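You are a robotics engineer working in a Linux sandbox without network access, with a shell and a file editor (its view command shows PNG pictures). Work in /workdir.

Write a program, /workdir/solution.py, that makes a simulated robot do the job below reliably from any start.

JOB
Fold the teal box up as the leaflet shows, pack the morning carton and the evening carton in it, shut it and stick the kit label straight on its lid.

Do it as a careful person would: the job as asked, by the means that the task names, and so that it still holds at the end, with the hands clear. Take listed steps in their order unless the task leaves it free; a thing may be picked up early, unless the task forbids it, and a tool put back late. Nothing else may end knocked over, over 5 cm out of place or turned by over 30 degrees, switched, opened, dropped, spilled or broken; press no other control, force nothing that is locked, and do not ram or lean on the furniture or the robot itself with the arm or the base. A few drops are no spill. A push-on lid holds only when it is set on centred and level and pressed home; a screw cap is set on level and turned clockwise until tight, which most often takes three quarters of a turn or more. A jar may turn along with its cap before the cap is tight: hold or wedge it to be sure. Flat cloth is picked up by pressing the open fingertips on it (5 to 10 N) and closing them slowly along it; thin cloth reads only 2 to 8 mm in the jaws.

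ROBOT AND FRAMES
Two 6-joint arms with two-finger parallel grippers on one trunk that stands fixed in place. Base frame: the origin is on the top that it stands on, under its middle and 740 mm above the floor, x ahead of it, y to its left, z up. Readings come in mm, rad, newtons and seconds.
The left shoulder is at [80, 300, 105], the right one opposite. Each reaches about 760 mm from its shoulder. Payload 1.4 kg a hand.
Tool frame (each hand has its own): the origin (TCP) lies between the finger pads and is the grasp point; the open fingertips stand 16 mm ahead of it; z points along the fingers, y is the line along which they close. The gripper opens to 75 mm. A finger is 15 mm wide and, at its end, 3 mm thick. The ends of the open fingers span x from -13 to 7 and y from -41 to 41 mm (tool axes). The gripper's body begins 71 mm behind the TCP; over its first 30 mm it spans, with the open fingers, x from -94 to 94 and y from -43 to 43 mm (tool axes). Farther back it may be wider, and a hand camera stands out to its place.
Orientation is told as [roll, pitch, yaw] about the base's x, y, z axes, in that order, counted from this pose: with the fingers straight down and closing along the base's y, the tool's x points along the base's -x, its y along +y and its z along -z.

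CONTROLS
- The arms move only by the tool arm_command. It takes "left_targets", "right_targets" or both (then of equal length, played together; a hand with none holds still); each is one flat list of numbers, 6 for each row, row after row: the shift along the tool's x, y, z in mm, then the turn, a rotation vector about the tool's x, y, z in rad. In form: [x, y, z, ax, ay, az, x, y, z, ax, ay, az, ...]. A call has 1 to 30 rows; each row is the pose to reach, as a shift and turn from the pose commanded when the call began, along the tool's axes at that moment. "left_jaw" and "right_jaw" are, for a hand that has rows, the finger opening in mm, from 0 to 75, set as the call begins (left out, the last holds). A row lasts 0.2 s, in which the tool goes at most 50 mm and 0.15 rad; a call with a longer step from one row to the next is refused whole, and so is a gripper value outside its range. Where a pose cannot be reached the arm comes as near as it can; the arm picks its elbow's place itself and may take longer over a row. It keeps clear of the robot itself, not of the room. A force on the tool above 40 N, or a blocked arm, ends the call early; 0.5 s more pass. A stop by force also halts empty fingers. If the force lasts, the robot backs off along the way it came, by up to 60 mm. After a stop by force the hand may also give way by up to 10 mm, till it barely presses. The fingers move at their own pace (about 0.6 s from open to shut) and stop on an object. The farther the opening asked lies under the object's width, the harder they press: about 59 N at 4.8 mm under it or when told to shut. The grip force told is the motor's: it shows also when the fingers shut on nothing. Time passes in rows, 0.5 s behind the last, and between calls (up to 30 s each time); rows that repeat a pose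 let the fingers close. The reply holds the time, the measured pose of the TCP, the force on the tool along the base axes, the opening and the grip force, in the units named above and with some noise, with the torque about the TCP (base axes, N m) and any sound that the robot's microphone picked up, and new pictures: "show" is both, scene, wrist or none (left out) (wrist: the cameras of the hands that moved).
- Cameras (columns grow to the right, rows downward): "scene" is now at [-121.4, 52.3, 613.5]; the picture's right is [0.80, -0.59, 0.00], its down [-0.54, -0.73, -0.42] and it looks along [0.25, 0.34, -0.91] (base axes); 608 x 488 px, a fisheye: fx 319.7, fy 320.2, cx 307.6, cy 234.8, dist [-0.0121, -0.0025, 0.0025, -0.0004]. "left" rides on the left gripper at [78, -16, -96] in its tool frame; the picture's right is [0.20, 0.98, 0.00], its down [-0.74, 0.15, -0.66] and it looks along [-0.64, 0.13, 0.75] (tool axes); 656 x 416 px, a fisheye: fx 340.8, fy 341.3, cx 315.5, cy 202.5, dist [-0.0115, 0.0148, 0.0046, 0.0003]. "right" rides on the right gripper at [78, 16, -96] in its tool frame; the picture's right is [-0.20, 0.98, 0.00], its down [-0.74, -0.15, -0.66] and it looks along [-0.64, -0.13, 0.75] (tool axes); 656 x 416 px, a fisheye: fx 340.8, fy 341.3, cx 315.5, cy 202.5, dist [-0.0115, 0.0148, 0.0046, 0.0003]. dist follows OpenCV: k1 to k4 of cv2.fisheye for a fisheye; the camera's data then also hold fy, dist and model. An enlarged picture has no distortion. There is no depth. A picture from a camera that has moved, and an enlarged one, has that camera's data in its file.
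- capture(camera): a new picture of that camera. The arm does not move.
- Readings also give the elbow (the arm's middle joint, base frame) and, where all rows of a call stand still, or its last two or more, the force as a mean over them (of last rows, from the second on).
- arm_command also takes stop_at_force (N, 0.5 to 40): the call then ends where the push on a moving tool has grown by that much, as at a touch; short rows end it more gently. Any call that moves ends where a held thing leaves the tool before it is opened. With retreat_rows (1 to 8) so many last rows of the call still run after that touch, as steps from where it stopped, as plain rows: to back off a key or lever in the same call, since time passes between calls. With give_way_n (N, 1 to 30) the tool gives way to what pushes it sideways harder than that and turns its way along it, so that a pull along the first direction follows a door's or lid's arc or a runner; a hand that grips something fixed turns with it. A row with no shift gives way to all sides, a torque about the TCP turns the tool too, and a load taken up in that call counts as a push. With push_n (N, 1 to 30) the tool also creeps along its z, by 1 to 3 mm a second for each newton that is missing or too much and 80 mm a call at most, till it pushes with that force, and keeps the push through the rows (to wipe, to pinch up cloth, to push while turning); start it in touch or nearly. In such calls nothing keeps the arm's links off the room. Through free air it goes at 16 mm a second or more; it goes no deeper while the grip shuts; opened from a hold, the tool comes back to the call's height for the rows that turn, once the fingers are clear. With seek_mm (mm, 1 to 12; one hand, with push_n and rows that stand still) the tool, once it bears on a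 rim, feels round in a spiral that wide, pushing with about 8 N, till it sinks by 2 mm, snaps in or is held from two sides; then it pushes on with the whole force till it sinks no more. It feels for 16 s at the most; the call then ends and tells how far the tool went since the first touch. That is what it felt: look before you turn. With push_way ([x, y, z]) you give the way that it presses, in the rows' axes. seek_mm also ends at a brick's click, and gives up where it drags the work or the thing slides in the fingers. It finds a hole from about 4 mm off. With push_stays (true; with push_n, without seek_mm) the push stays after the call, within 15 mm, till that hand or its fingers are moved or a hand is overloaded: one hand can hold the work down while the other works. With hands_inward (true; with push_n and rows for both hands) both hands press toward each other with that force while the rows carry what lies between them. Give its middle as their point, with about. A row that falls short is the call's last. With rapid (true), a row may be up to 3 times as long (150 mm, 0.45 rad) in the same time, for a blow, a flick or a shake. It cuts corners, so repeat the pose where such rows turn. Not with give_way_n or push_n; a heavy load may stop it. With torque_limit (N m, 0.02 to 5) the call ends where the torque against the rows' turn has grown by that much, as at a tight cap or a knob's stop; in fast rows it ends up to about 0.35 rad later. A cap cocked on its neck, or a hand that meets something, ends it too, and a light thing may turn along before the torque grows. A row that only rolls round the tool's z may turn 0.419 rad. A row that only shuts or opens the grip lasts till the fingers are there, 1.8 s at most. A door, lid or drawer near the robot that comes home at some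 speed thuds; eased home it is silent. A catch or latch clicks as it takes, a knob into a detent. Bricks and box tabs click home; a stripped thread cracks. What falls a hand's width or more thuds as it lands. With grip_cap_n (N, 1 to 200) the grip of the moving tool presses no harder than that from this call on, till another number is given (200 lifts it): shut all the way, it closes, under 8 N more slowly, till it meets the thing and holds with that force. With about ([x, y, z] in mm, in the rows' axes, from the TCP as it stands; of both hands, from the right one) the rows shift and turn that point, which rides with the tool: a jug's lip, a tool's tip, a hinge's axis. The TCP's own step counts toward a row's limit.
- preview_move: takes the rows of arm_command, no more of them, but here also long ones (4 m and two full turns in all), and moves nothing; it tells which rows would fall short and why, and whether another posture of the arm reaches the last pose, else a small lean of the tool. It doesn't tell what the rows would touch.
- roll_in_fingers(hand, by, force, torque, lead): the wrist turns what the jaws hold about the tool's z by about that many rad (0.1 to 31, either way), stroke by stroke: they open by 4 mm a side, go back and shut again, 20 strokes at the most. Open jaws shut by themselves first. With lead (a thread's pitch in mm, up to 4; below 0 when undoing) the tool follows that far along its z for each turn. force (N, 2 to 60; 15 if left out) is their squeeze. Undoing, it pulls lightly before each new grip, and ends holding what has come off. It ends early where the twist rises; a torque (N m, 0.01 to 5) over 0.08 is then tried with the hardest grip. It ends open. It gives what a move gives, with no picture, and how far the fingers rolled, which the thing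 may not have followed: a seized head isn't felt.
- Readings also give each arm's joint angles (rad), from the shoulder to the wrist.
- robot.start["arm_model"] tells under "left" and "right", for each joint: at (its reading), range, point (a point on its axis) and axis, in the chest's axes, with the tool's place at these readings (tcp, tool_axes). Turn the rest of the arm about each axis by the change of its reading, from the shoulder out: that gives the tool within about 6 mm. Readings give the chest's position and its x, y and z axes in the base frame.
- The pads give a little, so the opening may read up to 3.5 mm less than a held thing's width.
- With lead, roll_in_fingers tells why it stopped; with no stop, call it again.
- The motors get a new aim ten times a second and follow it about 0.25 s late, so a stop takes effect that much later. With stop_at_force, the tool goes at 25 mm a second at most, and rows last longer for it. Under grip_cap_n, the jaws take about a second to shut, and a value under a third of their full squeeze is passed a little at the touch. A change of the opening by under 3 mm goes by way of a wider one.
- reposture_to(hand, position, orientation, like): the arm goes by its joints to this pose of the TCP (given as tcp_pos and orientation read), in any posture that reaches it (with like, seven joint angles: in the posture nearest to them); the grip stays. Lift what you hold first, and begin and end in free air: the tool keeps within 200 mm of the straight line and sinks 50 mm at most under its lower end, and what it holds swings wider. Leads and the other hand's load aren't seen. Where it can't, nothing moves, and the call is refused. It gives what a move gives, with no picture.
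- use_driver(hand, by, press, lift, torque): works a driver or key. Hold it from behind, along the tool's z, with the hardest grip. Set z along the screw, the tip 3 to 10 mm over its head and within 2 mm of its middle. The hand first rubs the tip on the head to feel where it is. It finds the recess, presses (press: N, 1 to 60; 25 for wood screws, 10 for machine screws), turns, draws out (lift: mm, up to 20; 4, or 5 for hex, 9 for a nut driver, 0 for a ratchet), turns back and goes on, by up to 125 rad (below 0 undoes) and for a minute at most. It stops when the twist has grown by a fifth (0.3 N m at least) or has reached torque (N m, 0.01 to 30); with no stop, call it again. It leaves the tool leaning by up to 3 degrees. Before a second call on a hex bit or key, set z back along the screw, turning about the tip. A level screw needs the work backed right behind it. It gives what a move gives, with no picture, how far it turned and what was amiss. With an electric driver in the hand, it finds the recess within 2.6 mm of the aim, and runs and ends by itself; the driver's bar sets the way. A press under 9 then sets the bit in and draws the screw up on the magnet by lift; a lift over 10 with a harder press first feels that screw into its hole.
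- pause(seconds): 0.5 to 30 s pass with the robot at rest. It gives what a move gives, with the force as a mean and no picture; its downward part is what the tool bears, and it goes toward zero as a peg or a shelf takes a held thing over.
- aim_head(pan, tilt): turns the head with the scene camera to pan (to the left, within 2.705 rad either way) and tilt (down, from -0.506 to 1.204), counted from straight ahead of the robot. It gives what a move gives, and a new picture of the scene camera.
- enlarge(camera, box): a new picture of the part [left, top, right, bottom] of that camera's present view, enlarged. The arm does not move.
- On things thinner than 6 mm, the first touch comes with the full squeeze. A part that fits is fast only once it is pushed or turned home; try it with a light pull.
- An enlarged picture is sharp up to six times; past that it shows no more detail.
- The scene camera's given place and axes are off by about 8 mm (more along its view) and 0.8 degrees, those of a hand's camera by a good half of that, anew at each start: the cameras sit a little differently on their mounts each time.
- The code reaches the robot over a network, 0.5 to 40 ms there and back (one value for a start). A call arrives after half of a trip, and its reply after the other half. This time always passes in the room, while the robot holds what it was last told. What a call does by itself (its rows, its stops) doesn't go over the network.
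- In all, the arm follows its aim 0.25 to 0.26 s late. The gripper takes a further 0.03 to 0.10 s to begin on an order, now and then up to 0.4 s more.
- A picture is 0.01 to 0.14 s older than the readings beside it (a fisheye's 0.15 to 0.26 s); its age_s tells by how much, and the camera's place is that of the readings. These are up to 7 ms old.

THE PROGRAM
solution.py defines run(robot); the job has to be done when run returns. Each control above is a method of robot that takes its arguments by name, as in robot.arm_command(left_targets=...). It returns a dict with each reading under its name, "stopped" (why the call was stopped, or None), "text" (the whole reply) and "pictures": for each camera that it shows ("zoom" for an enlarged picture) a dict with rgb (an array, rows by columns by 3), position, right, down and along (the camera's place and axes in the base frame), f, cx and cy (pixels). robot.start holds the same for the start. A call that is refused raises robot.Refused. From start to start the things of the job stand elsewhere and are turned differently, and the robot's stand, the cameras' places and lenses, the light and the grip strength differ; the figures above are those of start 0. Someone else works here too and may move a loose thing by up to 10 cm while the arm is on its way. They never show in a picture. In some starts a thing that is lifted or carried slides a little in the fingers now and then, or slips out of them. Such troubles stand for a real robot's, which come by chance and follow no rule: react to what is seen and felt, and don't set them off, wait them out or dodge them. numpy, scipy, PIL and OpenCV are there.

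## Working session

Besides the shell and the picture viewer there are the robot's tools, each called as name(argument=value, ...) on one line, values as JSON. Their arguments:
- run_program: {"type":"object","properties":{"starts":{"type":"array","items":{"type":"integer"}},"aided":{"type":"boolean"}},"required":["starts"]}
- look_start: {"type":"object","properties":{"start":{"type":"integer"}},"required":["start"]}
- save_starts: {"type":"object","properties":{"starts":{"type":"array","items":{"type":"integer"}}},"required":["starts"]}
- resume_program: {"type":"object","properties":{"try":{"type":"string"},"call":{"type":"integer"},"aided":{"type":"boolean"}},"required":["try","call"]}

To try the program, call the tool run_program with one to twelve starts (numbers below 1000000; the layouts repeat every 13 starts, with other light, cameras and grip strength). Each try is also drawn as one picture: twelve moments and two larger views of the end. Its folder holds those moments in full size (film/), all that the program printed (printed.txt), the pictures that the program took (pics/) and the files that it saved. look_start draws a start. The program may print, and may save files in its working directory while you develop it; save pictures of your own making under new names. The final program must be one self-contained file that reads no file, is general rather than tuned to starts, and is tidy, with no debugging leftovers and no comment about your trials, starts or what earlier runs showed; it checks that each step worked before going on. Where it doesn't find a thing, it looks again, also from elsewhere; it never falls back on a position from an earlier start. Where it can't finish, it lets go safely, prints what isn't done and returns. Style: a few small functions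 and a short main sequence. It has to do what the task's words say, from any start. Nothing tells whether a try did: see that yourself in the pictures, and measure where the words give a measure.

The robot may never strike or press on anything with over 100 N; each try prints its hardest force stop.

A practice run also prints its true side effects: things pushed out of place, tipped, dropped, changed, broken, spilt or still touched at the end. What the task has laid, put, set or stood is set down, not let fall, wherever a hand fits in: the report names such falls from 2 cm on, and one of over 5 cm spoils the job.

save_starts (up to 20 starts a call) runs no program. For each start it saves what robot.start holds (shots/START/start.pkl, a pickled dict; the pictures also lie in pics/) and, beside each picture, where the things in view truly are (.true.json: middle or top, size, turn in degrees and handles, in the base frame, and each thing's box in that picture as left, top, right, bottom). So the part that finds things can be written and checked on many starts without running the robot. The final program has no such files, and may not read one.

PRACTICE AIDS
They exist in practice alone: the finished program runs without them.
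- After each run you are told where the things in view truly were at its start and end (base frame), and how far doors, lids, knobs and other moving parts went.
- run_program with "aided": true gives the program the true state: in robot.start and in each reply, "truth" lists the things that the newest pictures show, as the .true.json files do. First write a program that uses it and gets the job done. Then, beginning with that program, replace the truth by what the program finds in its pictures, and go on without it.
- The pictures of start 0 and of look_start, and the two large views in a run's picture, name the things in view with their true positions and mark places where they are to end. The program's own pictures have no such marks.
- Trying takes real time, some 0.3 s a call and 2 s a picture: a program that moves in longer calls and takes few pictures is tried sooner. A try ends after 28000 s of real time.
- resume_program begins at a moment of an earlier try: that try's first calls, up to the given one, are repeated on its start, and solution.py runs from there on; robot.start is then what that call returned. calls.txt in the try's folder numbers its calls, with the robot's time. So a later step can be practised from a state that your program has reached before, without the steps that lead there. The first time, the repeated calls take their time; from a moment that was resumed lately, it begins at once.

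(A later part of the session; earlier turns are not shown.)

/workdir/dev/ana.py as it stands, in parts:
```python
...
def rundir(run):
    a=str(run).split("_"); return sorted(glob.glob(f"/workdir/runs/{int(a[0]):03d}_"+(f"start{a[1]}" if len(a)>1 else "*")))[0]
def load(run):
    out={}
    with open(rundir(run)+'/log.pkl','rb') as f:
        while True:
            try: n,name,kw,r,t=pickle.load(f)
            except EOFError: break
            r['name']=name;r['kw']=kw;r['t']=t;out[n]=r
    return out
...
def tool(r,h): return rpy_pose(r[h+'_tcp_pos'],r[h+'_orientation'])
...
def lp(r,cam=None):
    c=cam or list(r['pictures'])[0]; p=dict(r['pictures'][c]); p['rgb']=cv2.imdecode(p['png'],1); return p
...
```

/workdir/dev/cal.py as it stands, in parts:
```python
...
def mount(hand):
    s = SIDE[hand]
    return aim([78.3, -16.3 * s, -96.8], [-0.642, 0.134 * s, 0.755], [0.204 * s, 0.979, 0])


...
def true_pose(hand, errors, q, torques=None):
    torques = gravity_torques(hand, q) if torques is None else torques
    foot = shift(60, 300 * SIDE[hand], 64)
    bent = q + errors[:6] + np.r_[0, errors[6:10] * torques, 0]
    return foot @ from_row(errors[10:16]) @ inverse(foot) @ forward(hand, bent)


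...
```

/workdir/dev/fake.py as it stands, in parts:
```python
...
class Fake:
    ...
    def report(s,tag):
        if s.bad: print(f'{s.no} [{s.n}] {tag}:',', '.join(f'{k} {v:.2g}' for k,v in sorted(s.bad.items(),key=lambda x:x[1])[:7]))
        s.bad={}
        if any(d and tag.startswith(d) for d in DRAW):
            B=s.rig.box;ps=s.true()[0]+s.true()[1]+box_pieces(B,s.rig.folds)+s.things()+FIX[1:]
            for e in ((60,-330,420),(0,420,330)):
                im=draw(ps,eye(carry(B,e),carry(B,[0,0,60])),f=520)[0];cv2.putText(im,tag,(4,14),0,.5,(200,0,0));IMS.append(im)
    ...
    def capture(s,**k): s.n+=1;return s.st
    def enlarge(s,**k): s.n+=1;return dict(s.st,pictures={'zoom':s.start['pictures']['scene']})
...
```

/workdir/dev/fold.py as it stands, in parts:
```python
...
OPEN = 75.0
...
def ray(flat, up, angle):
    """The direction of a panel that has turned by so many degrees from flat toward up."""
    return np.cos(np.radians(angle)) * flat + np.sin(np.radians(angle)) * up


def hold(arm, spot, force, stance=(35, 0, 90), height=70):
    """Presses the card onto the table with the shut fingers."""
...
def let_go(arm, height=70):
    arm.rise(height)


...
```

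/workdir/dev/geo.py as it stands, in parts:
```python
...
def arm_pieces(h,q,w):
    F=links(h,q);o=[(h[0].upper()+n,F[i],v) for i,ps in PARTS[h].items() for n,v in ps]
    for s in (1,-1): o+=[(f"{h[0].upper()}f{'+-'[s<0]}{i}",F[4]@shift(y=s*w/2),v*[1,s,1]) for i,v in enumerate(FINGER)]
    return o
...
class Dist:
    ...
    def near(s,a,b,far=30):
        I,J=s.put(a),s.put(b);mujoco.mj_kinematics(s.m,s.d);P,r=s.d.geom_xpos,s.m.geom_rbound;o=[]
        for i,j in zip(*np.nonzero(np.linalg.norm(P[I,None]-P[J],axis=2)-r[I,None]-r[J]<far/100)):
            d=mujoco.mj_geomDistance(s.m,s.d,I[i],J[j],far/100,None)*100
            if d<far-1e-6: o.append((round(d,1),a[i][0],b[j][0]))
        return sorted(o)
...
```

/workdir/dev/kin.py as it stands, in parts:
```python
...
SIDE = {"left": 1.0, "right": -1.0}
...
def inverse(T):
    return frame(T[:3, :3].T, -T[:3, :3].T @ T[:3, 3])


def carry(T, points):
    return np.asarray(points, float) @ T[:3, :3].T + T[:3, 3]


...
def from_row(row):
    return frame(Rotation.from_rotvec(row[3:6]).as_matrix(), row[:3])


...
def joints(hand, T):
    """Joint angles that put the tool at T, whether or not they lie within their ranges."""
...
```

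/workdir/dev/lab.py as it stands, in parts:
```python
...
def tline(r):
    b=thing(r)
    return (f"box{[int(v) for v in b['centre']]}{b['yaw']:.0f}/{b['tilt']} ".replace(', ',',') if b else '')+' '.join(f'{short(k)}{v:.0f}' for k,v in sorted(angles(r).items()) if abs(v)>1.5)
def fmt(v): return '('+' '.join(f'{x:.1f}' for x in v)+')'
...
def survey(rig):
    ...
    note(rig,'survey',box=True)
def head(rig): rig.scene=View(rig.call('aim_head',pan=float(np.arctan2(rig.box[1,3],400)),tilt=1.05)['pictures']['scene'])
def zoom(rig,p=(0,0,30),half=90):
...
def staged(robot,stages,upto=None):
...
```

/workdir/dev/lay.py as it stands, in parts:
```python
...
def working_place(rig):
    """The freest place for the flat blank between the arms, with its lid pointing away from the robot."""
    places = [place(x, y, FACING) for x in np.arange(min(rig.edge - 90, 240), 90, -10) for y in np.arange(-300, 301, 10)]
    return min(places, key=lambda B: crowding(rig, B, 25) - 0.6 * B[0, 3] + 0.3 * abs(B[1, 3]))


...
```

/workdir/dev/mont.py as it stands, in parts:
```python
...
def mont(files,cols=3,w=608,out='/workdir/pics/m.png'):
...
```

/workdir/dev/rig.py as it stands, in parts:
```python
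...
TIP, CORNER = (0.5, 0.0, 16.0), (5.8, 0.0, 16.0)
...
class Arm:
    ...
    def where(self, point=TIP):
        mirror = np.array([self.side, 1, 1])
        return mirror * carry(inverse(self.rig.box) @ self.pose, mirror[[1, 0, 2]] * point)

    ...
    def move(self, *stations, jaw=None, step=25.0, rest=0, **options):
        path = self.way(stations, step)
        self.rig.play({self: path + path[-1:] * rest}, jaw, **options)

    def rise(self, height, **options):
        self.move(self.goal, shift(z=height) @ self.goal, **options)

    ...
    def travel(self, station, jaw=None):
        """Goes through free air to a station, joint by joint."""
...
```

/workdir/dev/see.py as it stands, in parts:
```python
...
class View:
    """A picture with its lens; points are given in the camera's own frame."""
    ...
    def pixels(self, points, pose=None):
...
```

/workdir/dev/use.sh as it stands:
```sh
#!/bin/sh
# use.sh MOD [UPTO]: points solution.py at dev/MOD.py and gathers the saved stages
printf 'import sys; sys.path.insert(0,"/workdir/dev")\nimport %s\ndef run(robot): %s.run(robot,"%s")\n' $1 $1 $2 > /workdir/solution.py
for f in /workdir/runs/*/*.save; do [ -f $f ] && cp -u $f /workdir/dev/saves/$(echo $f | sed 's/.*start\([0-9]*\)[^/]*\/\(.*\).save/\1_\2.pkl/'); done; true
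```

```bash
cd /workdir; cat dev/old/e2.py; for r in 009_start10 009_start23 010_start10 010_start23; do echo $r; cat runs/$r/out.txt | cut -c1-160 | head -14; done
```

```text
from lab import *
cs=lambda a:(np.cos(np.radians(a)),np.sin(np.radians(a)))
def run(robot):
    g=Lab(robot);B=g.B;V=lambda *f:B[:3,:3]@np.array(f,float)
    g.reposture('right',PARK)
    g.head(0,1.05)
    X,Y=(70,55) if g.no==10 else (70,0)
    hold=lambda z:B@tip_at([X,Y,z],[-.7,0,-.7],[.8,0,0],(5.8,0,16))
    g.reposture('left',g.arms['left'].solve(hold(40)));g.move('left',hold(3),(hold(3),V(0,0,-12)),jaw=75,step=10);g.say('hold','left')
    (front if g.no==10 else side)(g,B,V)
def front(g,B,V):
    pt=(5.8,-37.5,16)
    S=lambda u,v,l=15:B@shift(-40,u,v)@turn('x',np.radians(l))@tip_at([0,0,0],[.4,0,-.9],[-1,0,0],pt)
    arc=lambda r,a,f=0,d=0:(S(-51.5-r*cs(a)[0],r*cs(a)[1],15*min(1,(70-a)/40)),V(0,f*cs(a)[0],-f*cs(a)[1]-d))
    g.reposture('right',g.arms['right'].solve(S(-122,30)))
    for top in (30,30,50,70,90,110,130,150,170):
        now=angles(g.state).get('F',0)
        if now<50:
            g.move('right',arc(70,now)[0]@shift(z=-20),arc(66,now),jaw=75,step=12)
            dz=carry(g.arms['right'].goal,pt)[2]-carry(g.arms['right'].pose,pt)[2]-1
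            up=lambda st:(shift(z=dz)@st[0],st[1])
            g.move('right',up(arc(58,now)),up(arc(57,now)),up(arc(57,now,3.5)),step=3);g.say('push','right',pt)
            g.move('right',*[up(arc(57,a,3.5)) for a in np.linspace(now,min(top,70),8)[1:]],step=8);g.say('lifted','right',pt)
            if top>50 and angles(g.state).get('F',30)<20: g.zoom(carry(B,[-40,-100,0]),60);return
            if top>70: g.move('right',arc(57,70),S(-76,42,0),step=5);g.say('behind','right',pt)
        else:
            u=-51.5-60*max(0,cs(now)[0])-10;g.move('right',S(u,70,0),S(u,38,0),step=15)
        if top>70:
            on=lambda a:S(-51.5-45*cs(a)[0]-1.5*cs(a)[1],1.5+45*cs(a)[1]-1.5*cs(a)[0],0)
            g.move('right',*[on(a) for a in np.arange(70,top+1,10)],step=8);g.say(f'at {top}','right',pt)
            g.move('right',*[on(a) for a in np.arange(top,89,-10)],S(-100,60,0),S(-122,70,0),step=10)
        else: g.move('right',arc(57,top),arc(75,top),S(-122,70),step=8)
        g.say(f'released {top}');g.wait(4);g.say('4s')
def side(g,B,V):
    pt=(.5,-37.5,16)
    def S(u,v,l=25,w=75): return B@tip_at([u,-25,v],[cs(l)[1],0,-cs(l)[0]],[0,1,0],(.5,-w/2,16))
    g.reposture('right',g.arms['right'].solve(S(-220,30)))
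    end=lambda t:(-88.2-59.1*cs(1.3*t)[0]-6.8*cs(2.15*t)[0]-55*cs(3*t)[0],59.1*cs(1.3*t)[1]+6.8*cs(2.15*t)[1]+55*cs(3*t)[1])
    def st(t,f):
        u,v=end(t);d=unit([-88.2-u,0,-v]);return S(u,v,25*min(1,(30-t)/15)),V(*(f*d))
    def now():
        A=angles(g.state);a=np.cumsum([A.get(k,0) for k in ('lO','lT','lI')]);return -88.2-[59.1,6.8,56.4]@cs(a)[0],[59.1,6.8,56.4]@cs(a)[1]
    for top in (20,20,20):
        if now()[1]>6: break
        g.move('right',S(-220,30),S(-217,5),(S(-217,0),V(0,0,-1.5)),step=8,jaw=75);g.move('right',(S(-211,0),V(0,0,-1.5)),(S(-211,0),V(4,0,-1.5)),step=3);g.say('push','right',pt)
        g.move('right',st(1,4),*[st(t,4-t/15) for t in range(2,top+1,2)],step=10);g.say(f'lifted {top}','right',pt)
        u,v=end(top);g.move('right',st(top,0),S(u-20,v+20,10),S(-225,v+20),step=15);g.say('released')
    way=((-185,35,40),(-170,62,25),(-152,80,10),(-130,93,0),(-105,100,0),(-80,102,0),(-55,97,0),(-30,85,0),(-15,60,0),(-15,40,0),(-20,20,0))
    S0=S;S=lambda u,v,l=25:S0(u,v,l+10,0);pt=TIP;g.move('right',S(-225,90),jaw=0)
    for n in (3,5,7,9,11):
        u,v=now();k=sum(w[0]<u-8 for w in way)
        if v<40: g.move('right',S(-225,v+20),S(u-8,max(2,v-12)),S(u+12,max(3,v-12),45),step=10);k=0
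        else: g.move('right',S(u-12,v+15,10),S(u-12,v-20,10),step=10)
        g.move('right',*[S(*w) for w in way[k:n]],step=8);g.say(f'{way[n-1]}','right',pt)
        if n==11: g.zoom(carry(B,[-90,0,30]),60)
        g.move('right',*[S(*w) for w in way[3:n][::-1]],S(-160,110,0),S(-225,90),step=15);g.say('released');g.wait(4);g.say('4s')
    g.wait(30);g.say('34s')
    g.zoom(carry(B,[-90,0,30]),60)
009_start10
[4] hold tip [183.2  -4.6  14.8] err [ 7.8 -4.6  9.1] F [ -2.9  -1.  -12.6] w75 box [262, -20, 2] 93/0 
[7] push tip [ -38.6 -105.2   -3.9] err [ 1.4  3.3 -3.9] F [-0.   3.6  1.1] w0 box [257, -20, 2] 93/0 
[8] lifted tip [-45.2 -71.2  29.9] err [ -5.2  20.6 -10.4] F [0.4 0.1 1.3] w0 box [251, -21, 2] 92/0 
[9] released 45  box [251, -21, 2] 92/0 
[10] 2s  box [251, -21, 2] 92/0 
[11] 8s  box [251, -21, 2] 92/0 
[13] push tip [ -40.9 -105.1   -3.8] err [-0.9  3.4 -3.8] F [0.4 3.5 1.7] w0 box [251, -21, 2] 92/0 
[14] lifted tip [-43.7 -57.9  41.9] err [ -3.7  13.1 -11.6] F [ 0.5 -0.4  2. ] w0 box [251, -21, 2] 92/0 
[15] released 70  box [251, -21, 2] 92/0 
[16] 2s  box [251, -21, 2] 92/0 
[17] 8s  box [251, -21, 2] 92/0 
[19] push tip [ -40.1 -105.2   -3.6] err [-0.1  3.3 -3.6] F [0.2 3.7 1.9] w0 box [251, -21, 2] 92/0 
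[20] lifted tip [-44.6 -58.3  42.1] err [ -4.6  12.7 -11.5] F [ 0.7 -0.3  2.2] w0 box [250, -21, 2] 92/0 
[21] behind tip [-39.3 -74.2  42.8] err [0.7 1.8 0.8] F [-0.3 -0.2 -0.5] w0 box [250, -21, 2] 92/0 
009_start23
[4] hold tip [66.4 -1.3  7.9] err [ 0.9 -1.3  2.2] F [ -0.6   0.1 -11.8] w75 box [262, -20, 2] 93/0 
[7] 4 tip [-206.3  -24.1   15.3] err [ 1.4  0.9 -1.3] F [ 3.9 -0.  -0.2] w0 box [262, -20, 2] 93/0 lI3 lO3 lT3
[8] 10 tip [-190.2  -27.6   39. ] err [10.2 -2.6 -1.1] F [0.5 0.  0.3] w0 box [262, -20, 2] 93/0 
[9] 15 tip [-182.5  -26.6   55.8] err [ 7.6 -1.6 -1.8] F [-0.1  0.1 -0.1] w0 box [262, -20, 2] 93/0 
[10] 20 tip [-172.   -26.2   71.2] err [ 4.4 -1.2 -1. ] F [-0.3  0.2 -0.5] w0 box [262, -20, 2] 93/0 
[11] (-160, 68) tip [-158.8  -25.2   67.9] err [ 1.2 -0.2 -0.1] F [-0.4  0.1 -0.9] w0 box [262, -20, 2] 93/0 
[12] (-140, 75) tip [-139.3  -24.9   74.7] err [ 0.7  0.1 -0.3] F [-0.3  0.2 -0.6] w0 box [262, -20, 2] 93/0 
[13] (-120, 80) tip [-118.7  -24.1   79.3] err [ 1.3  0.9 -0.7] F [-0.5 -0.   0.1] w0 box [262, -20, 2] 93/0 
[14] (-100, 85) tip [-98.5 -23.8  85. ] err [1.5 1.2 0. ] F [-0.5 -0.1 -0. ] w0 box [262, -20, 2] 93/0 
[15] (-80, 88) tip [-78.6 -23.8  88.2] err [1.4 1.2 0.2] F [-0.5 -0.  -0.2] w0 box [262, -20, 2] 93/0 
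[16] (-60, 85) tip [-58.6 -23.6  84.4] err [ 1.4  1.4 -0.6] F [-0.6 -0.1  0.2] w0 box [262, -20, 2] 93/0 
[17] (-50, 75) tip [-49.2 -23.5  73.7] err [ 0.8  1.5 -1.3] F [-0.4 -0.2 -0.1] w0 box [262, -20, 2] 93/0 
[18] (-50, 60) tip [-49.  -23.2  60.2] err [1.  1.8 0.2] F [-0.4 -0.2 -0.5] w0 box [262, -20, 2] 93/0 
[20] (-55, 45) tip [-52.8 -22.5  44.5] err [ 2.2  2.5 -0.5] F [-0.5 -0.6  0.6] w0 box [262, -20, 2] 93/0 
010_start10
[4] hold tip [66.8 53.4  6.8] err [ 1.4 -1.6  1.2] F [ -1.    0.2 -12.7] w75 box [262, -20, 2] 93/0 
010_start23
[4] hold tip [66.4 -1.3  7.9] err [ 0.9 -1.3  2.2] F [ -0.6   0.1 -11.8] w75 box [262, -20, 2] 93/0 
[5] end -210.5 0.0
[7] push tip [-207.   -24.2    3.3] err [3.  0.8 2.3] F [ 4. -0. -1.] w75 box [262, -20, 2] 93/0 
[8] lifted 10 tip [-192.6  -25.6   43.4] err [ 7.1 -0.6 -0.9] F [0.6 0.2 0.3] w75 box [262, -20, 2] 93/0 lI1 lO1 lT1
[9] released  box [262, -20, 2] 93/0 lI1 lO1 lT1
[10] 4s  box [262, -20, 2] 93/0 lI1 lO1 lT1
[10] end -210.434174093616 3.4940904415842935
[12] push tip [-207.4  -23.     5.4] err [2.6 2.  0.9] F [ 4.5  0.  -2.1] w75 box [262, -20, 2] 93/0 lI1 lO1 lT1
[13] lifted 20 tip [-177.1  -22.5   77.1] err [-3.3  2.5 -2.1] F [ 2.6  0.  -1.2] w75 box [262, -20, 2] 93/0 lI12 lO28 lT13
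[14] released  box [262, -20, 2] 93/0 lO6 lT-1
[15] 4s  box [262, -20, 2] 93/0 lO6 lT-1
[15] end -209.8477567017413 12.570897062814788
[17] under tip [-194.2  -26.2    3.8] err [-4.2 -1.2  0.8] F [ 2.9  0.1 -1.9] w75 box [262, -20, 2] 93/0 lO8 lT-1
[18] (-175, 30) tip [-177.4  -25.1   29.2] err [-2.4 -0.1 -0.8] F [ 0.9 -0.1 -0. ] w75 box [262, -20, 2] 93/0 lI4 lO21 lT4
```

```bash
cd /workdir/dev; mv e4.py old/; cat > e5.py <<'E'
from fold import *
from lab import *
def trial(rig,tag,arm,hinge,flat,length,stance,finger,push,lift,down=.5,tops=(4,13),pic=False):
    point=(CORNER[0] if stance[2] else TIP[0],finger*OPEN/2,16)
    def at(angle,out=0,up=0,force=(0,0,0)):
        return arm.at(hinge+(length+out)*ray(flat,Z,angle)+up*Z+off,stance,point,force)
    def pressing(angle,share=1):
        return at(angle,force=share*(lift*min(1,angle/10)*ray(flat,Z,angle+90)-push*ray(flat,Z,angle)))
    m=np.array([arm.side,1,1]);off=np.zeros(3);o=[f'{tag} {stance} P{push}']
    def raw(): return m*carry(inverse(rig.box)@true_pose(arm.hand,arm.errors,arm.q),m[[1,0,2]]*point)-hinge-length*flat
    def say(t): o.append(f'  {t} [{rig.robot.n}] raw{fmt(raw())} w{fmt(arm.where(point)-hinge-length*flat)} F{fmt(m*(rig.box[:3,:3].T@arm.felt))} {tline(rig.state)}');rig.fake and rig.robot.report(tag)
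    arm.move(at(0,7,10),jaw=OPEN,step=20)
    arm.move(at(0,7,2),at(0,7,force=-1.5*Z),step=4);say('down')
    arm.move(at(0,7,force=-down*Z),at(0,force=-down*Z-flat),at(0,force=-down*Z-2.5*flat),step=3);say('edge')
    arm.move(at(0,force=-down*Z-push*flat),rest=1);say('bite')
    if pic and not rig.fake:
        v=View(rig.robot.capture(camera=arm.hand)['pictures'][arm.hand]);u,w=v.pixels(m[[1,0,2]]*point,mount(arm.hand)@from_row(arm.errors[16:]));rig.robot.enlarge(camera=arm.hand,box=[int(u-45),int(w-35),int(u+45),int(w+35)])
    off=raw()
    for a0,a1 in zip((0,)+tops,tops):
        arm.move(*[pressing(a) for a in np.linspace(a0,a1,5)],step=4);say(f'{a1}deg')
    arm.move(*[pressing(s*tops[-1],s) for s in (.7,.4,0)],at(0,7,10),step=8)
    print('\n'.join(o),file=rig.out,flush=True)
def exp(rig):
    if rig.fake: survey(rig);rig.box=working_place(rig)
    w,h=rig.arms['right'],rig.arms['left']
    hold(h,(8,28),20,(40,-5,90))
    H=np.array([8,-51.5,0]);w.travel(w.at((8,-80,50),(35,6,90)),jaw=75)
    for i,(st,P) in enumerate((((35,6,90),9),((35,6,90),6),((35,15,90),9),((35,0,90),9),((15,6,90),9))):
        if st[1]==0: st=(35,3.5,90)
        trial(rig,'front',w,H,-Y,58.8,st,1,P,2.4,pic=i==0)
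    w.rise(40);w.travel(w.at((180,-28,50),(6,0,0)),jaw=75)
    for i,(st,P) in enumerate((((6,0,0),5),((15,0,0),5),((6,15,0),3))):
        trial(rig,'chain',w,np.array([88.2,-28,0]),X,122.3,st,-1,P,.7,tops=(3,12),pic=i==0)
    w.rise(40);let_go(h)
def run(robot,upto=None): staged(robot,[('back',exp)],upto)
E
python3 fake.py e5 10; sh use.sh e5
```

```text
10 calls 68 time 109 box [240.    0.   -1.6]
```

resume_program(try="017_start10", call=111, aided=true)

```text
start 10: the program ran to its end; ended at 256 s after 39 calls; force stops 0; side effects: tk box is still touched; tk box front is still touched; picture: runs/019_start10/film.png
truly, at the start (base frame, mm): teal box middle [262.0, -20.0, 2.0], turned 93.0 degrees; morning carton middle [205.0, -449.0, 9.0], turned 78.0 degrees; teal box inside top [258.0, -20.0, 3.0], turned 93.0 degrees; evening carton middle [261.0, -321.0, 9.0], turned 141.0 degrees; kit label middle [266.0, 375.0, 75.0], turned 127.0 degrees; label feeder middle [234.0, 351.0, 38.0], turned 127.0 degrees; teal box left inner wall middle [273.0, -202.0, 2.0], turned to -0.0 degrees (shut 90.0, open 0.0); teal box left wall top middle [271.0, -170.0, 2.0], turned to -0.0 degrees (shut 90.0, open 0.0); teal box left front ear middle [348.0, -122.0, 2.0], turned to -0.0 degrees (shut 90.0, open 0.0); teal box right inner wall middle [251.0, 163.0, 2.0], turned to -0.0 degrees (shut 90.0, open 0.0); teal box left outer wall middle [269.0, -138.0, 2.0], turned to -0.0 degrees (shut 90.0, open 0.0); teal box right front ear middle [335.0, 92.0, 2.0], turned to -0.0 degrees (shut 90.0, open 0.0); teal box right wall top middle [253.0, 131.0, 2.0], turned to -0.0 degrees (shut 90.0, open 0.0); teal box right outer wall middle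 [255.0, 98.0, 2.0], turned to -0.0 degrees (shut 90.0, open 0.0); teal box left back ear middle [189.0, -132.0, 2.0], turned to 0.0 degrees (shut 90.0, open 0.0); teal box front wall middle [342.0, -15.0, 2.0], turned to 0.0 degrees (shut 90.0, open 0.0)
truly, at the end (base frame, mm): teal box middle [242.0, -1.0, 2.0], turned -89.0 degrees; teal box inside top [246.0, -1.0, 3.0], turned -89.0 degrees; evening carton middle [261.0, -321.0, 9.0], turned 141.0 degrees; kit label middle [266.0, 375.0, 75.0], turned 127.0 degrees; teal box front wall middle [161.0, -2.0, 2.0], turned to 0.5 degrees (shut 90.0, open 0.0); teal box back wall middle [323.0, 0.0, 2.0], turned to 0.2 degrees (shut 90.0, open 0.0); teal box right front ear middle [164.0, -109.0, 2.0], turned to 0.1 degrees (shut 90.0, open 0.0); teal box left outer wall middle [241.0, 117.0, 2.0], turned to 0.3 degrees (shut 90.0, open 0.0); teal box left front ear middle [161.0, 106.0, 2.0], turned to 0.0 degrees (shut 90.0, open 0.0); teal box right outer wall middle [244.0, -119.0, 2.0], turned to 0.0 degrees (shut 90.0, open 0.0); teal box lid middle [403.0, 1.0, 2.0], turned to -0.2 degrees (shut 90.0, open 0.0); teal box right back ear middle [323.0, -107.0, 2.0], turned to 0.2 degrees (shut 90.0, open 0.0); teal box left wall top middle [240.0, 150.0, 2.0], turned to -0.1 degrees (shut 90.0, open 0.0); teal box left lid wing middle [402.0, 100.0, 2.0], turned to 0.1 degrees (shut 90.0, open 0.0); teal box right wall top middle [244.0, -152.0, 2.0], turned to -0.0 degrees (shut 90.0, open 0.0); teal box left inner wall middle [240.0, 182.0, 2.0], turned to 0.1 degrees (shut 90.0, open 0.0)
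truly, parts that move: teal box left inner wall turns from 90 (shut) to 0 (open) degrees: -0 at the start, -0 to 0.1 on the way, 0.1 at the end; teal box left wall top turns from 90 (shut) to 0 (open) degrees: -0 at the start, -0.1 to -0 on the way, -0.1 at the end; teal box left front ear turns from 90 (shut) to 0 (open) degrees: -0 at the start, -0 to -0 on the way, 0 at the end; teal box right inner wall turns from 90 (shut) to 0 (open) degrees: -0 at the start, -0 to -0 on the way, 0 at the end; teal box left outer wall turns from 90 (shut) to 0 (open) degrees: -0 at the start, -0 to 0.3 on the way, 0.3 at the end; teal box right front ear turns from 90 (shut) to 0 (open) degrees: -0 at the start, -0 to 0.1 on the way, 0.1 at the end; teal box right wall top turns from 90 (shut) to 0 (open) degrees: -0 at the start, -0 to -0 on the way, -0 at the end; teal box right outer wall turns from 90 (shut) to 0 (open) degrees: -0 at the start, -0 to -0 on the way, 0 at the end
```

```bash
cd /workdir; cat runs/019*/out.txt
```

```text
=== call 111 t=193.1 next: back
[114] hold l:(4.7 26.8 6.2) e(-3.3 -1.2 3.2) F(-0.2 -0.3 -19.2) w0.0  box[240,0,2]-90/0 
front (35, 6, 90) P9
  down [117] raw(3.4 -8.8 0.0) w(3.2 -8.6 0.4) F(-1.5 0.5 -3.3) box[240,0,2]-90/0 
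  edge [118] raw(0.6 3.9 0.4) w(0.8 2.6 0.5) F(-0.8 1.9 -1.3) box[240,0,2]-90/0 
  bite [119] raw(-3.9 26.3 3.8) w(-3.8 23.2 3.5) F(-0.5 4.1 -0.7) box[240,0,2]-90/0 
  4deg [122] raw(1.7 34.6 4.7) w(2.9 28.7 4.1) F(1.0 6.3 4.0) box[240,0,2]-90/0 
  13deg [123] raw(4.6 33.4 6.9) w(6.0 27.2 5.9) F(3.3 5.9 8.8) box[240,0,2]-90/0 
front (35, 6, 90) P6
  down [126] raw(2.0 -6.9 0.0) w(1.6 -6.7 0.4) F(-1.2 0.1 -2.8) box[240,0,2]-90/0 
  edge [127] raw(1.6 -2.2 0.3) w(1.8 -4.6 0.5) F(-1.0 3.1 -1.8) box[240,0,2]-90/0 
  bite [128] raw(-3.6 13.0 2.5) w(-3.9 9.8 2.7) F(0.0 3.7 -0.6) box[240,0,2]-90/0 
  4deg [129] raw(-4.7 14.6 5.9) w(-4.4 9.6 5.8) F(1.1 5.6 1.7) box[240,0,2]-90/0 F5
  13deg [130] raw(-1.8 24.0 13.1) w(-1.1 19.7 12.5) F(1.4 3.9 3.6) box[240,0,2]-90/0 
front (35, 15, 90) P9
  down [133] raw(2.4 -7.3 0.5) w(2.2 -6.8 0.9) F(-2.5 1.0 -4.8) box[240,0,2]-90/0 
  edge [134] raw(2.0 -1.6 0.6) w(2.0 -3.9 0.6) F(-1.2 3.3 -2.0) box[240,0,2]-90/0 
  bite [135] raw(2.6 5.0 0.9) w(2.7 -1.3 0.3) F(-1.3 8.4 -1.6) box[240,0,2]-90/0 
  4deg [136] raw(-1.5 45.7 17.2) w(-1.7 45.1 17.1) F(0.5 0.3 1.0) box[240,0,2]-90/0 
  13deg [137] raw(-2.0 49.8 26.9) w(-2.3 49.5 26.9) F(0.8 -0.1 0.5) box[240,0,2]-90/0 
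front (35, 3.5, 90) P9
  down [140] raw(2.1 -7.7 -0.0) w(1.7 -8.0 0.4) F(-1.4 0.3 -3.5) box[240,0,2]-90/0 
  edge [141] raw(-0.5 8.0 0.7) w(-0.5 7.3 0.8) F(-0.4 1.0 -0.8) box[240,0,2]-90/0 
  bite [142] raw(-3.4 14.7 1.5) w(-3.1 9.5 1.5) F(-0.2 6.4 -0.2) box[240,0,2]-90/0 
  4deg [143] raw(-3.7 15.9 4.0) w(-2.7 8.6 4.1) F(0.8 8.6 2.2) box[240,0,2]-90/0 F3
  13deg [144] raw(-2.0 18.3 10.8) w(-1.1 11.2 10.8) F(2.0 8.2 3.7) box[242,-1,2]-89/0 F11
FAILED Trouble('a pose was out of reach') ['exp:30', 'trial:20', 'move:118', 'play:207']
[150] then l:(9.1 27.1 1.4) e(0.0 0.0 0.0) F(-0.0 0.0 0.0) w0.0 r:(3.2 -57.0 7.4) e(0.0 0.0 0.0) F(0.0 0.0 0.0) w75.2  box[242,-1,2]-89/0 
```

```bash
cd /workdir/dev; ls ../runs/019*/pics | tail -4; G=0.7 python3 mont.py 19 2 640 120 121 'film/10*' 'film/11*'; python3 -c "
from ana import *
L=load('19_10');print(L[150]['text'][:600])"
```

```text
149_right.json
149_right.png
150_zoom.json
150_zoom.png
clock: 256.2
left_tcp_pos: [271.3, 20.8, 14.2]
left_orientation: [-0.145, -0.686, -1.532]
left_force: [0.4, 2.0, 20.5]
left_wrist_torque: [-0.2, 0.02, 0.02]
left_gripper_width: 0.0
left_gripper_force: 37.6
left_joint angles: [0.73, 0.173, 0.0, 2.169, 0.391, 0.986, -0.731]
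left_elbow: [107.7, 257.1, 365.8]
right_tcp_pos: [177.3, -2.6, 25.7]
right_orientation: [-0.133, -0.288, 1.588]
right_force: [-8.8, -2.5, 1.1]
right_wrist_torque: [0.04, 0.12, 0.01]
right_gripper_width: 75.2
right_gripper_force: 0.5
right_joint angles: [1.255, 0.126, 0.0, 2.094, 0.606, 1.604, -0.318]
right_elbow: [75.8, -252.
```

View /workdir/pics/m.png

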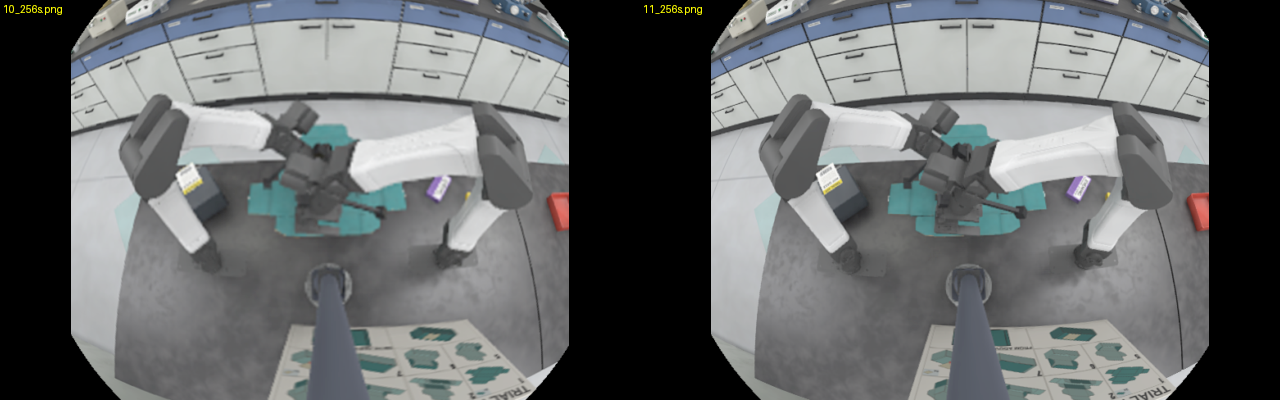

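```bash
cd /workdir/dev; cat > show.py <<'E'
"""show.py RUN COLS WIDTH calls... : pictures of these calls from the run's log -> pics/m.png"""
from ana import *
L=load(sys.argv[1]);ims=[]
for a in sys.argv[4:] or [n for n in L if L[n]['name']=='enlarge']:
    n=int(a);im=lp(L[n])['rgb'].copy();w=int(sys.argv[3]);im=cv2.resize(im,(w,im.shape[0]*w//im.shape[1]),interpolation=cv2.INTER_AREA);cv2.putText(im,str(n),(3,14),0,.5,(255,255,0));ims.append(im)
mont(ims,int(sys.argv[2]),int(sys.argv[3]))
E
G=0.6 python3 show.py 19 2 640 120 121; python3 -c "
from ana import *
L=load('19_10');print(L[150]['text'][600:])"
```

```text
4, 367.2]
right hand out of reach, approached as far as the arm can: row 3 (row 3: the arm would meet the other arm; short by 6.0 mm and 0.0 rad)
right joints allow a turn about the tool's z of: [0.349, -1.745]
chest position: [-0.2, 0.0, 104.8]
chest axes: [[1.0, 0.0, 0.0002], [0.0, 1.0, 0.0], [-0.0002, 0.0, 1.0]]
head pan, tilt: [-0.009, 1.051]
```

View /workdir/pics/m.png

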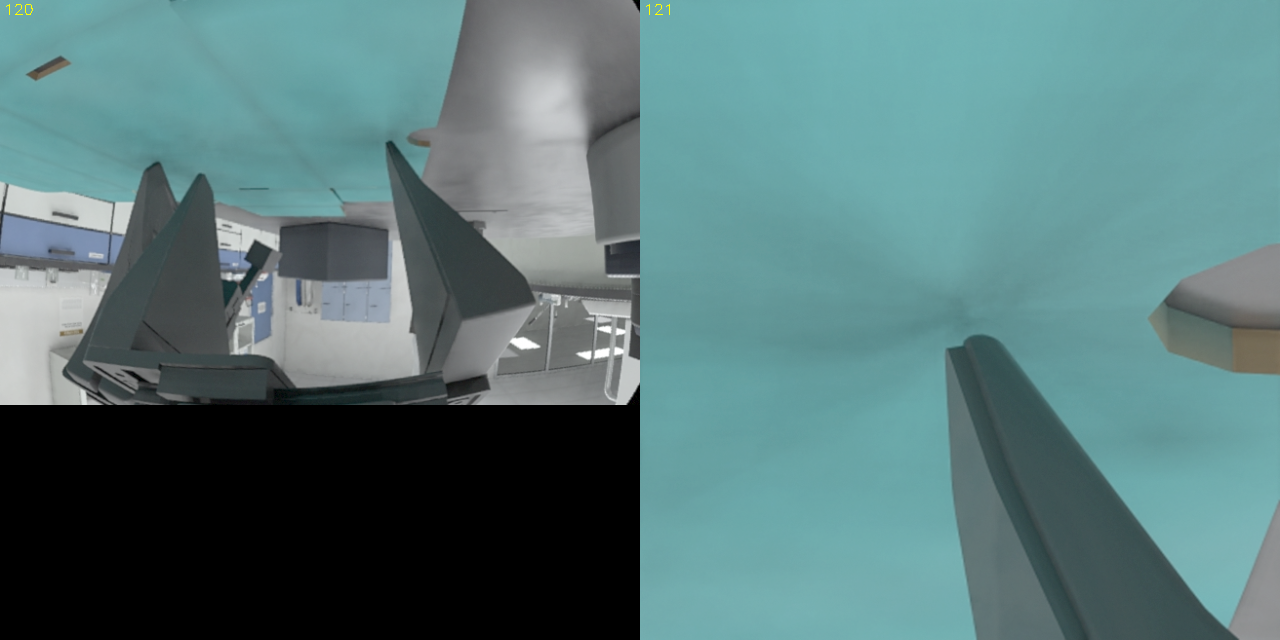

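```bash
cd /workdir/dev; python3 - <<'E'
s=open('e5.py').read()
a=s.index("    hold(h,(8,28)");b=s.index("    w.rise(40);let_go(h)")
s=s[:a]+'''    hold(h,(0,28),20,(40,-5,90))
    H=np.array([28,-51.5,0]);w.travel(w.at((28,-80,50),(35,6,90)),jaw=75)
    for i,(st,P,d) in enumerate((((35,3.5,90),9,1.5),((35,3.5,90),7,1.5),((35,6,90),9,1.5),((35,3.5,90),9,.5))):
        trial(rig,'front',w,H,-Y,58.8,st,1,P,2.4,d)
    w.rise(40);w.travel(w.at((180,-28,50),(6,0,0)),jaw=75)
    for i,(st,P) in enumerate((((3.5,0,0),5),((7,0,0),5),((3.5,15,0),5),((3.5,0,0),3))):
        trial(rig,'chain',w,np.array([88.2,-28,0]),X,122.3,st,-1,P,.7,1,tops=(3,12),pic=i==0)
'''+s[b:]
s=s.replace("raw{fmt(raw())} ","").replace("{tline(rig.state)}","{tline(rig.state)[3:]}")
open('e5.py','w').write(s)
E
python3 fake.py e5 10
```

```text
10 calls 68 time 108 box [240.    0.   -1.6]
```

resume_program(try="017_start10", call=111, aided=true)

```text
start 10: the program ran to its end; ended at 235 s after 24 calls; force stops 1, the hardest at 40 N; side effects: tk box is still touched; picture: runs/020_start10/film.png
truly, at the start (base frame, mm): teal box middle [262.0, -20.0, 2.0], turned 93.0 degrees; morning carton middle [205.0, -449.0, 9.0], turned 78.0 degrees; teal box inside top [258.0, -20.0, 3.0], turned 93.0 degrees; evening carton middle [261.0, -321.0, 9.0], turned 141.0 degrees; kit label middle [266.0, 375.0, 75.0], turned 127.0 degrees; label feeder middle [234.0, 351.0, 38.0], turned 127.0 degrees; teal box left inner wall middle [273.0, -202.0, 2.0], turned to -0.0 degrees (shut 90.0, open 0.0); teal box left wall top middle [271.0, -170.0, 2.0], turned to -0.0 degrees (shut 90.0, open 0.0); teal box left front ear middle [348.0, -122.0, 2.0], turned to -0.0 degrees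 (shut 90.0, open 0.0); teal box right inner wall middle [251.0, 163.0, 2.0], turned to -0.0 degrees (shut 90.0, open 0.0); teal box left outer wall middle [269.0, -138.0, 2.0], turned to -0.0 degrees (shut 90.0, open 0.0); teal box right front ear middle [335.0, 92.0, 2.0], turned to -0.0 degrees (shut 90.0, open 0.0); teal box right wall top middle [253.0, 131.0, 2.0], turned to -0.0 degrees (shut 90.0, open 0.0); teal box right outer wall middle [255.0, 98.0, 2.0], turned to -0.0 degrees (shut 90.0, open 0.0); teal box left back ear middle [189.0, -132.0, 2.0], turned to 0.0 degrees (shut 90.0, open 0.0); teal box front wall middle [342.0, -15.0, 2.0], turned to 0.0 degrees (shut 90.0, open 0.0)
truly, at the end (base frame, mm): teal box middle [246.0, -2.0, 2.0], turned -87.0 degrees; morning carton middle [205.0, -449.0, 9.0], turned 78.0 degrees; teal box inside top [250.0, -2.0, 3.0], turned -87.0 degrees; kit label middle [266.0, 375.0, 75.0], turned 127.0 degrees; teal box front wall middle [165.0, -6.0, 2.0], turned to 0.0 degrees (shut 90.0, open 0.0); teal box back wall middle [327.0, 2.0, 2.0], turned to 0.0 degrees (shut 90.0, open 0.0); teal box right front ear middle [171.0, -113.0, 2.0], turned to 0.1 degrees (shut 90.0, open 0.0); teal box left outer wall middle [240.0, 116.0, 2.0], turned to 0.5 degrees (shut 90.0, open 0.0); teal box left back ear middle [320.0, 109.0, 2.0], turned to 0.1 degrees (shut 90.0, open 0.0); teal box right outer wall middle [251.0, -120.0, 2.0], turned to 0.1 degrees (shut 90.0, open 0.0); teal box right back ear middle [330.0, -106.0, 2.0], turned to 0.2 degrees (shut 90.0, open 0.0); teal box lid middle [406.0, 5.0, 1.0], turned to -0.2 degrees (shut 90.0, open 0.0); teal box left front ear middle [161.0, 101.0, 2.0], turned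 to 0.1 degrees (shut 90.0, open 0.0); teal box left wall top middle [239.0, 149.0, 2.0], turned to -0.1 degrees (shut 90.0, open 0.0); teal box left lid wing middle [402.0, 104.0, 2.0], turned to 0.2 degrees (shut 90.0, open 0.0); teal box right lid wing middle [411.0, -93.0, 1.0], turned to 0.1 degrees (shut 90.0, open 0.0)
truly, parts that move: teal box left inner wall turns from 90 (shut) to 0 (open) degrees: -0 at the start, -0 to 0.1 on the way, 0.1 at the end; teal box left wall top turns from 90 (shut) to 0 (open) degrees: -0 at the start, -0.1 to -0 on the way, -0.1 at the end; teal box left front ear turns from 90 (shut) to 0 (open) degrees: -0 at the start, -0 to 0.1 on the way, 0.1 at the end; teal box right inner wall turns from 90 (shut) to 0 (open) degrees: -0 at the start, -0 to -0 on the way, 0 at the end; teal box left outer wall turns from 90 (shut) to 0 (open) degrees: -0 at the start, -0 to 0.5 on the way, 0.5 at the end; teal box right front ear turns from 90 (shut) to 0 (open) degrees: -0 at the start, -0 to 0.1 on the way, 0.1 at the end; teal box right wall top turns from 90 (shut) to 0 (open) degrees: -0 at the start, -0 to -0 on the way, -0 at the end; teal box right outer wall turns from 90 (shut) to 0 (open) degrees: -0 at the start, -0 to 0.1 on the way, 0.1 at the end
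```

```bash
cd /workdir; cat runs/020*/out.txt
```

```text
=== call 111 t=193.1 next: back
[114] hold l:(-3.5 26.8 7.0) e(-3.5 -1.2 4.0) F(0.1 -0.3 -18.6) w0.0  box[240,0,2]-90/0 
front (35, 3.5, 90) P9
  down [117] w(2.5 -9.5 0.4) F(-1.0 0.4 -2.5) [240,0,2]-90/0 
  edge [118] w(1.5 0.1 0.5) F(-1.6 2.4 -3.3) [240,0,2]-90/0 
  bite [119] w(2.1 -2.9 0.8) F(-1.6 8.5 -3.4) [240,0,2]-90/0 
  4deg [120] w(2.7 -2.3 4.0) F(0.1 8.8 0.6) [240,0,2]-90/0 F3
  13deg [121] w(4.5 -0.2 9.8) F(1.2 8.5 2.3) [241,-1,2]-89/0 F9
front (35, 3.5, 90) P7
  down [124] w(2.4 -6.8 0.5) F(-2.1 0.2 -4.1) [241,-1,2]-89/0 
  edge [125] w(3.0 -4.6 0.4) F(-1.4 3.0 -2.9) [241,-1,2]-89/0 
  bite [126] w(3.5 -0.2 0.7) F(-2.6 6.4 -4.8) [241,-1,2]-89/0 
  4deg [127] w(3.4 0.7 3.4) F(0.9 6.6 1.9) [242,-1,2]-89/0 F3
  13deg [128] w(4.5 2.1 11.6) F(0.9 6.8 2.3) [242,-1,2]-89/0 F11
FAILED Trouble('stopped in row 5 (left hand): the force on the tool passed its limit at 40 N (the readings are from after the stop); the commanded pose is now the measured one') ['exp:29', 'trial:20', 'move:118', 'play:207']
[135] then l:(-4.3 29.9 6.6) e(0.0 0.0 0.0) F(-0.0 0.0 0.0) w0.0 r:(34.1 -68.2 13.4) e(0.0 0.0 0.0) F(0.0 0.0 0.0) w74.9  box[246,-2,2]-87/0 
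```

```bash
cd /workdir/dev; cat > t3.py <<'E'
from ana import *
from geo import *
import pickle
D=Dist()
for run in sys.argv[1:]:
  L=load(run);d=pickle.load(open(sorted(glob.glob(rundir(run)+'/*.save'))[0],'rb'));S={h:d['arms'][h]['sent'] for h in SIDE}
  for n in sorted(L):
    k=L[n]['kw']
    if L[n]['name']!='arm_command': continue
    for h in SIDE:
        if h+'_targets' in k:
            o='left' if h=='right' else 'right';P=[S[h]@from_row(r) for r in np.reshape(k[h+'_targets'],(-1,6))];S[h]=P[-1]
            f=lambda T,U:(D.near(arm_pieces(h,joints(h,T),L[n][h+'_gripper_width']),arm_pieces(o,joints(o,U),0),60)+[(60,'','')])[0]
            a=[f(T,S[o]) for T in P];b=[f(T,tool(L[n],o)) for T in P]
            if min(a)[0]<16 or min(b)[0]<16: print(n,[x[0] for x in a],min(a)[1:],[x[0] for x in b],min(b)[1:],'reach' in L[n]['text'])
E
python3 t3.py 19_10 | tail -12; python3 -c "
from ana import *
L=load('20_10')
for n in range(129,136): print(n,L[n]['left_force'],L[n]['right_force'],L[n]['left_tcp_pos'],L[n]['right_tcp_pos'])"
```

```text
139 [23.4, 19.4, 15.4] ('Rf-1', 'Lplate') [31.0, 26.4, 0.0] ('Rf-2', 'Lf-3') False
140 [16.0, 15.1, 16.6] ('Rf-1', 'Lplate') [23.7, 0.0, 0.0] ('Rf-4', 'Lf-4') False
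141 [0.0, 11.3, 7.5, 0.0, 0.0] ('Rf-1', 'Lf+4') [0.0, 19.4, 0.0, 0.0, 0.0] ('Rf-0', 'Lf+1') False
142 [0.0, 0.0, 0.0, 0.0] ('Rf-0', 'Lf-4') [-0.7, -7.8, -14.8, -14.8] ('Rf-3', 'Lplate') False
143 [0.0, 0.0, 0.0, 0.0, 0.0, 0.0, 3.1, 0.0] ('Rf+0', 'Lplate') [-18.8, -23.0, -25.9, -27.0, -30.0, -30.8, -29.4, -28.5] ('Rf-2', 'Lplate') False
144 [0.0, 0.0, 0.0, 0.0, 7.9] ('Rf-0', 'Lplate') [-28.6, -26.6, -24.6, -22.8, -21.7] ('Rf-2', 'Lplate') False
145 [0.0, 0.0, 0.0, 4.6, 5.6, 0.0, 0.0, 4.6] ('Rf-0', 'Lf-3') [-25.4, -20.9, -15.8, -10.6, -4.2, 0.0, 0.0, 0.0] ('Rf-2', 'Lplate') False
146 [3.2, 5.5, 8.2, 10.9, 13.6] ('Rf-1', 'Lplate') [0.0, 15.1, 0.0, 22.5, 0.0] ('Rf-2', 'Lf-1') False
147 [12.3, 0.0, 0.0] ('Rf-3', 'Lplate') [0.0, 27.1, 0.0] ('Rf-3', 'Lf-3') False
148 [0.0, 0.0, 3.2, -0.1, -5.2] ('Rf-1', 'Lplate') [27.3, 0.0, 18.6, 0.0, 9.9] ('Rf-3', 'Lf-2') False
149 [-12.8, -12.7, -9.8, -9.8] ('Rf-1', 'Lplate') [0.0, -4.1, -11.0, -11.0] ('Rf-3', 'Lplate') False
150 [-9.2, -8.6, -7.9, -7.7, -6.4, -5.2, -4.1, -2.9] ('Rf-1', 'Lplate') [-15.3, -19.4, -23.5, -27.9, -27.9, -27.9, -28.0, -28.2] ('Rf-3', 'Lplate') True
129 [0.2, 1.6, 20.9] [0.3, -0.5, -3.4] [272.3, 13.1, 13.8] [162.5, -33.1, 32.3]
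130 [-0.1, 1.6, 20.5] [2.5, 2.5, 1.3] [272.3, 13.1, 13.8] [157.8, -30.7, 35.0]
131 [-0.6, 0.8, 19.7] [1.1, -0.7, 7.6] [272.2, 13.1, 13.8] [155.4, -33.1, 23.6]
132 [-0.1, 1.5, 20.8] [-5.2, -4.9, 5.0] [272.3, 13.1, 13.8] [159.3, -33.1, 23.4]
133 [-0.3, 1.0, 21.4] [-8.0, -4.9, 3.2] [272.3, 13.1, 13.8] [169.0, -32.7, 24.7]
134 [0.2, 0.5, 20.2] [-7.6, 1.4, -3.6] [272.4, 13.0, 13.8] [170.6, -33.0, 28.2]
135 [-2.3, 1.7, 1.3] [0.2, -0.4, -0.3] [274.2, 7.7, 19.3] [168.0, -37.8, 31.0]
```

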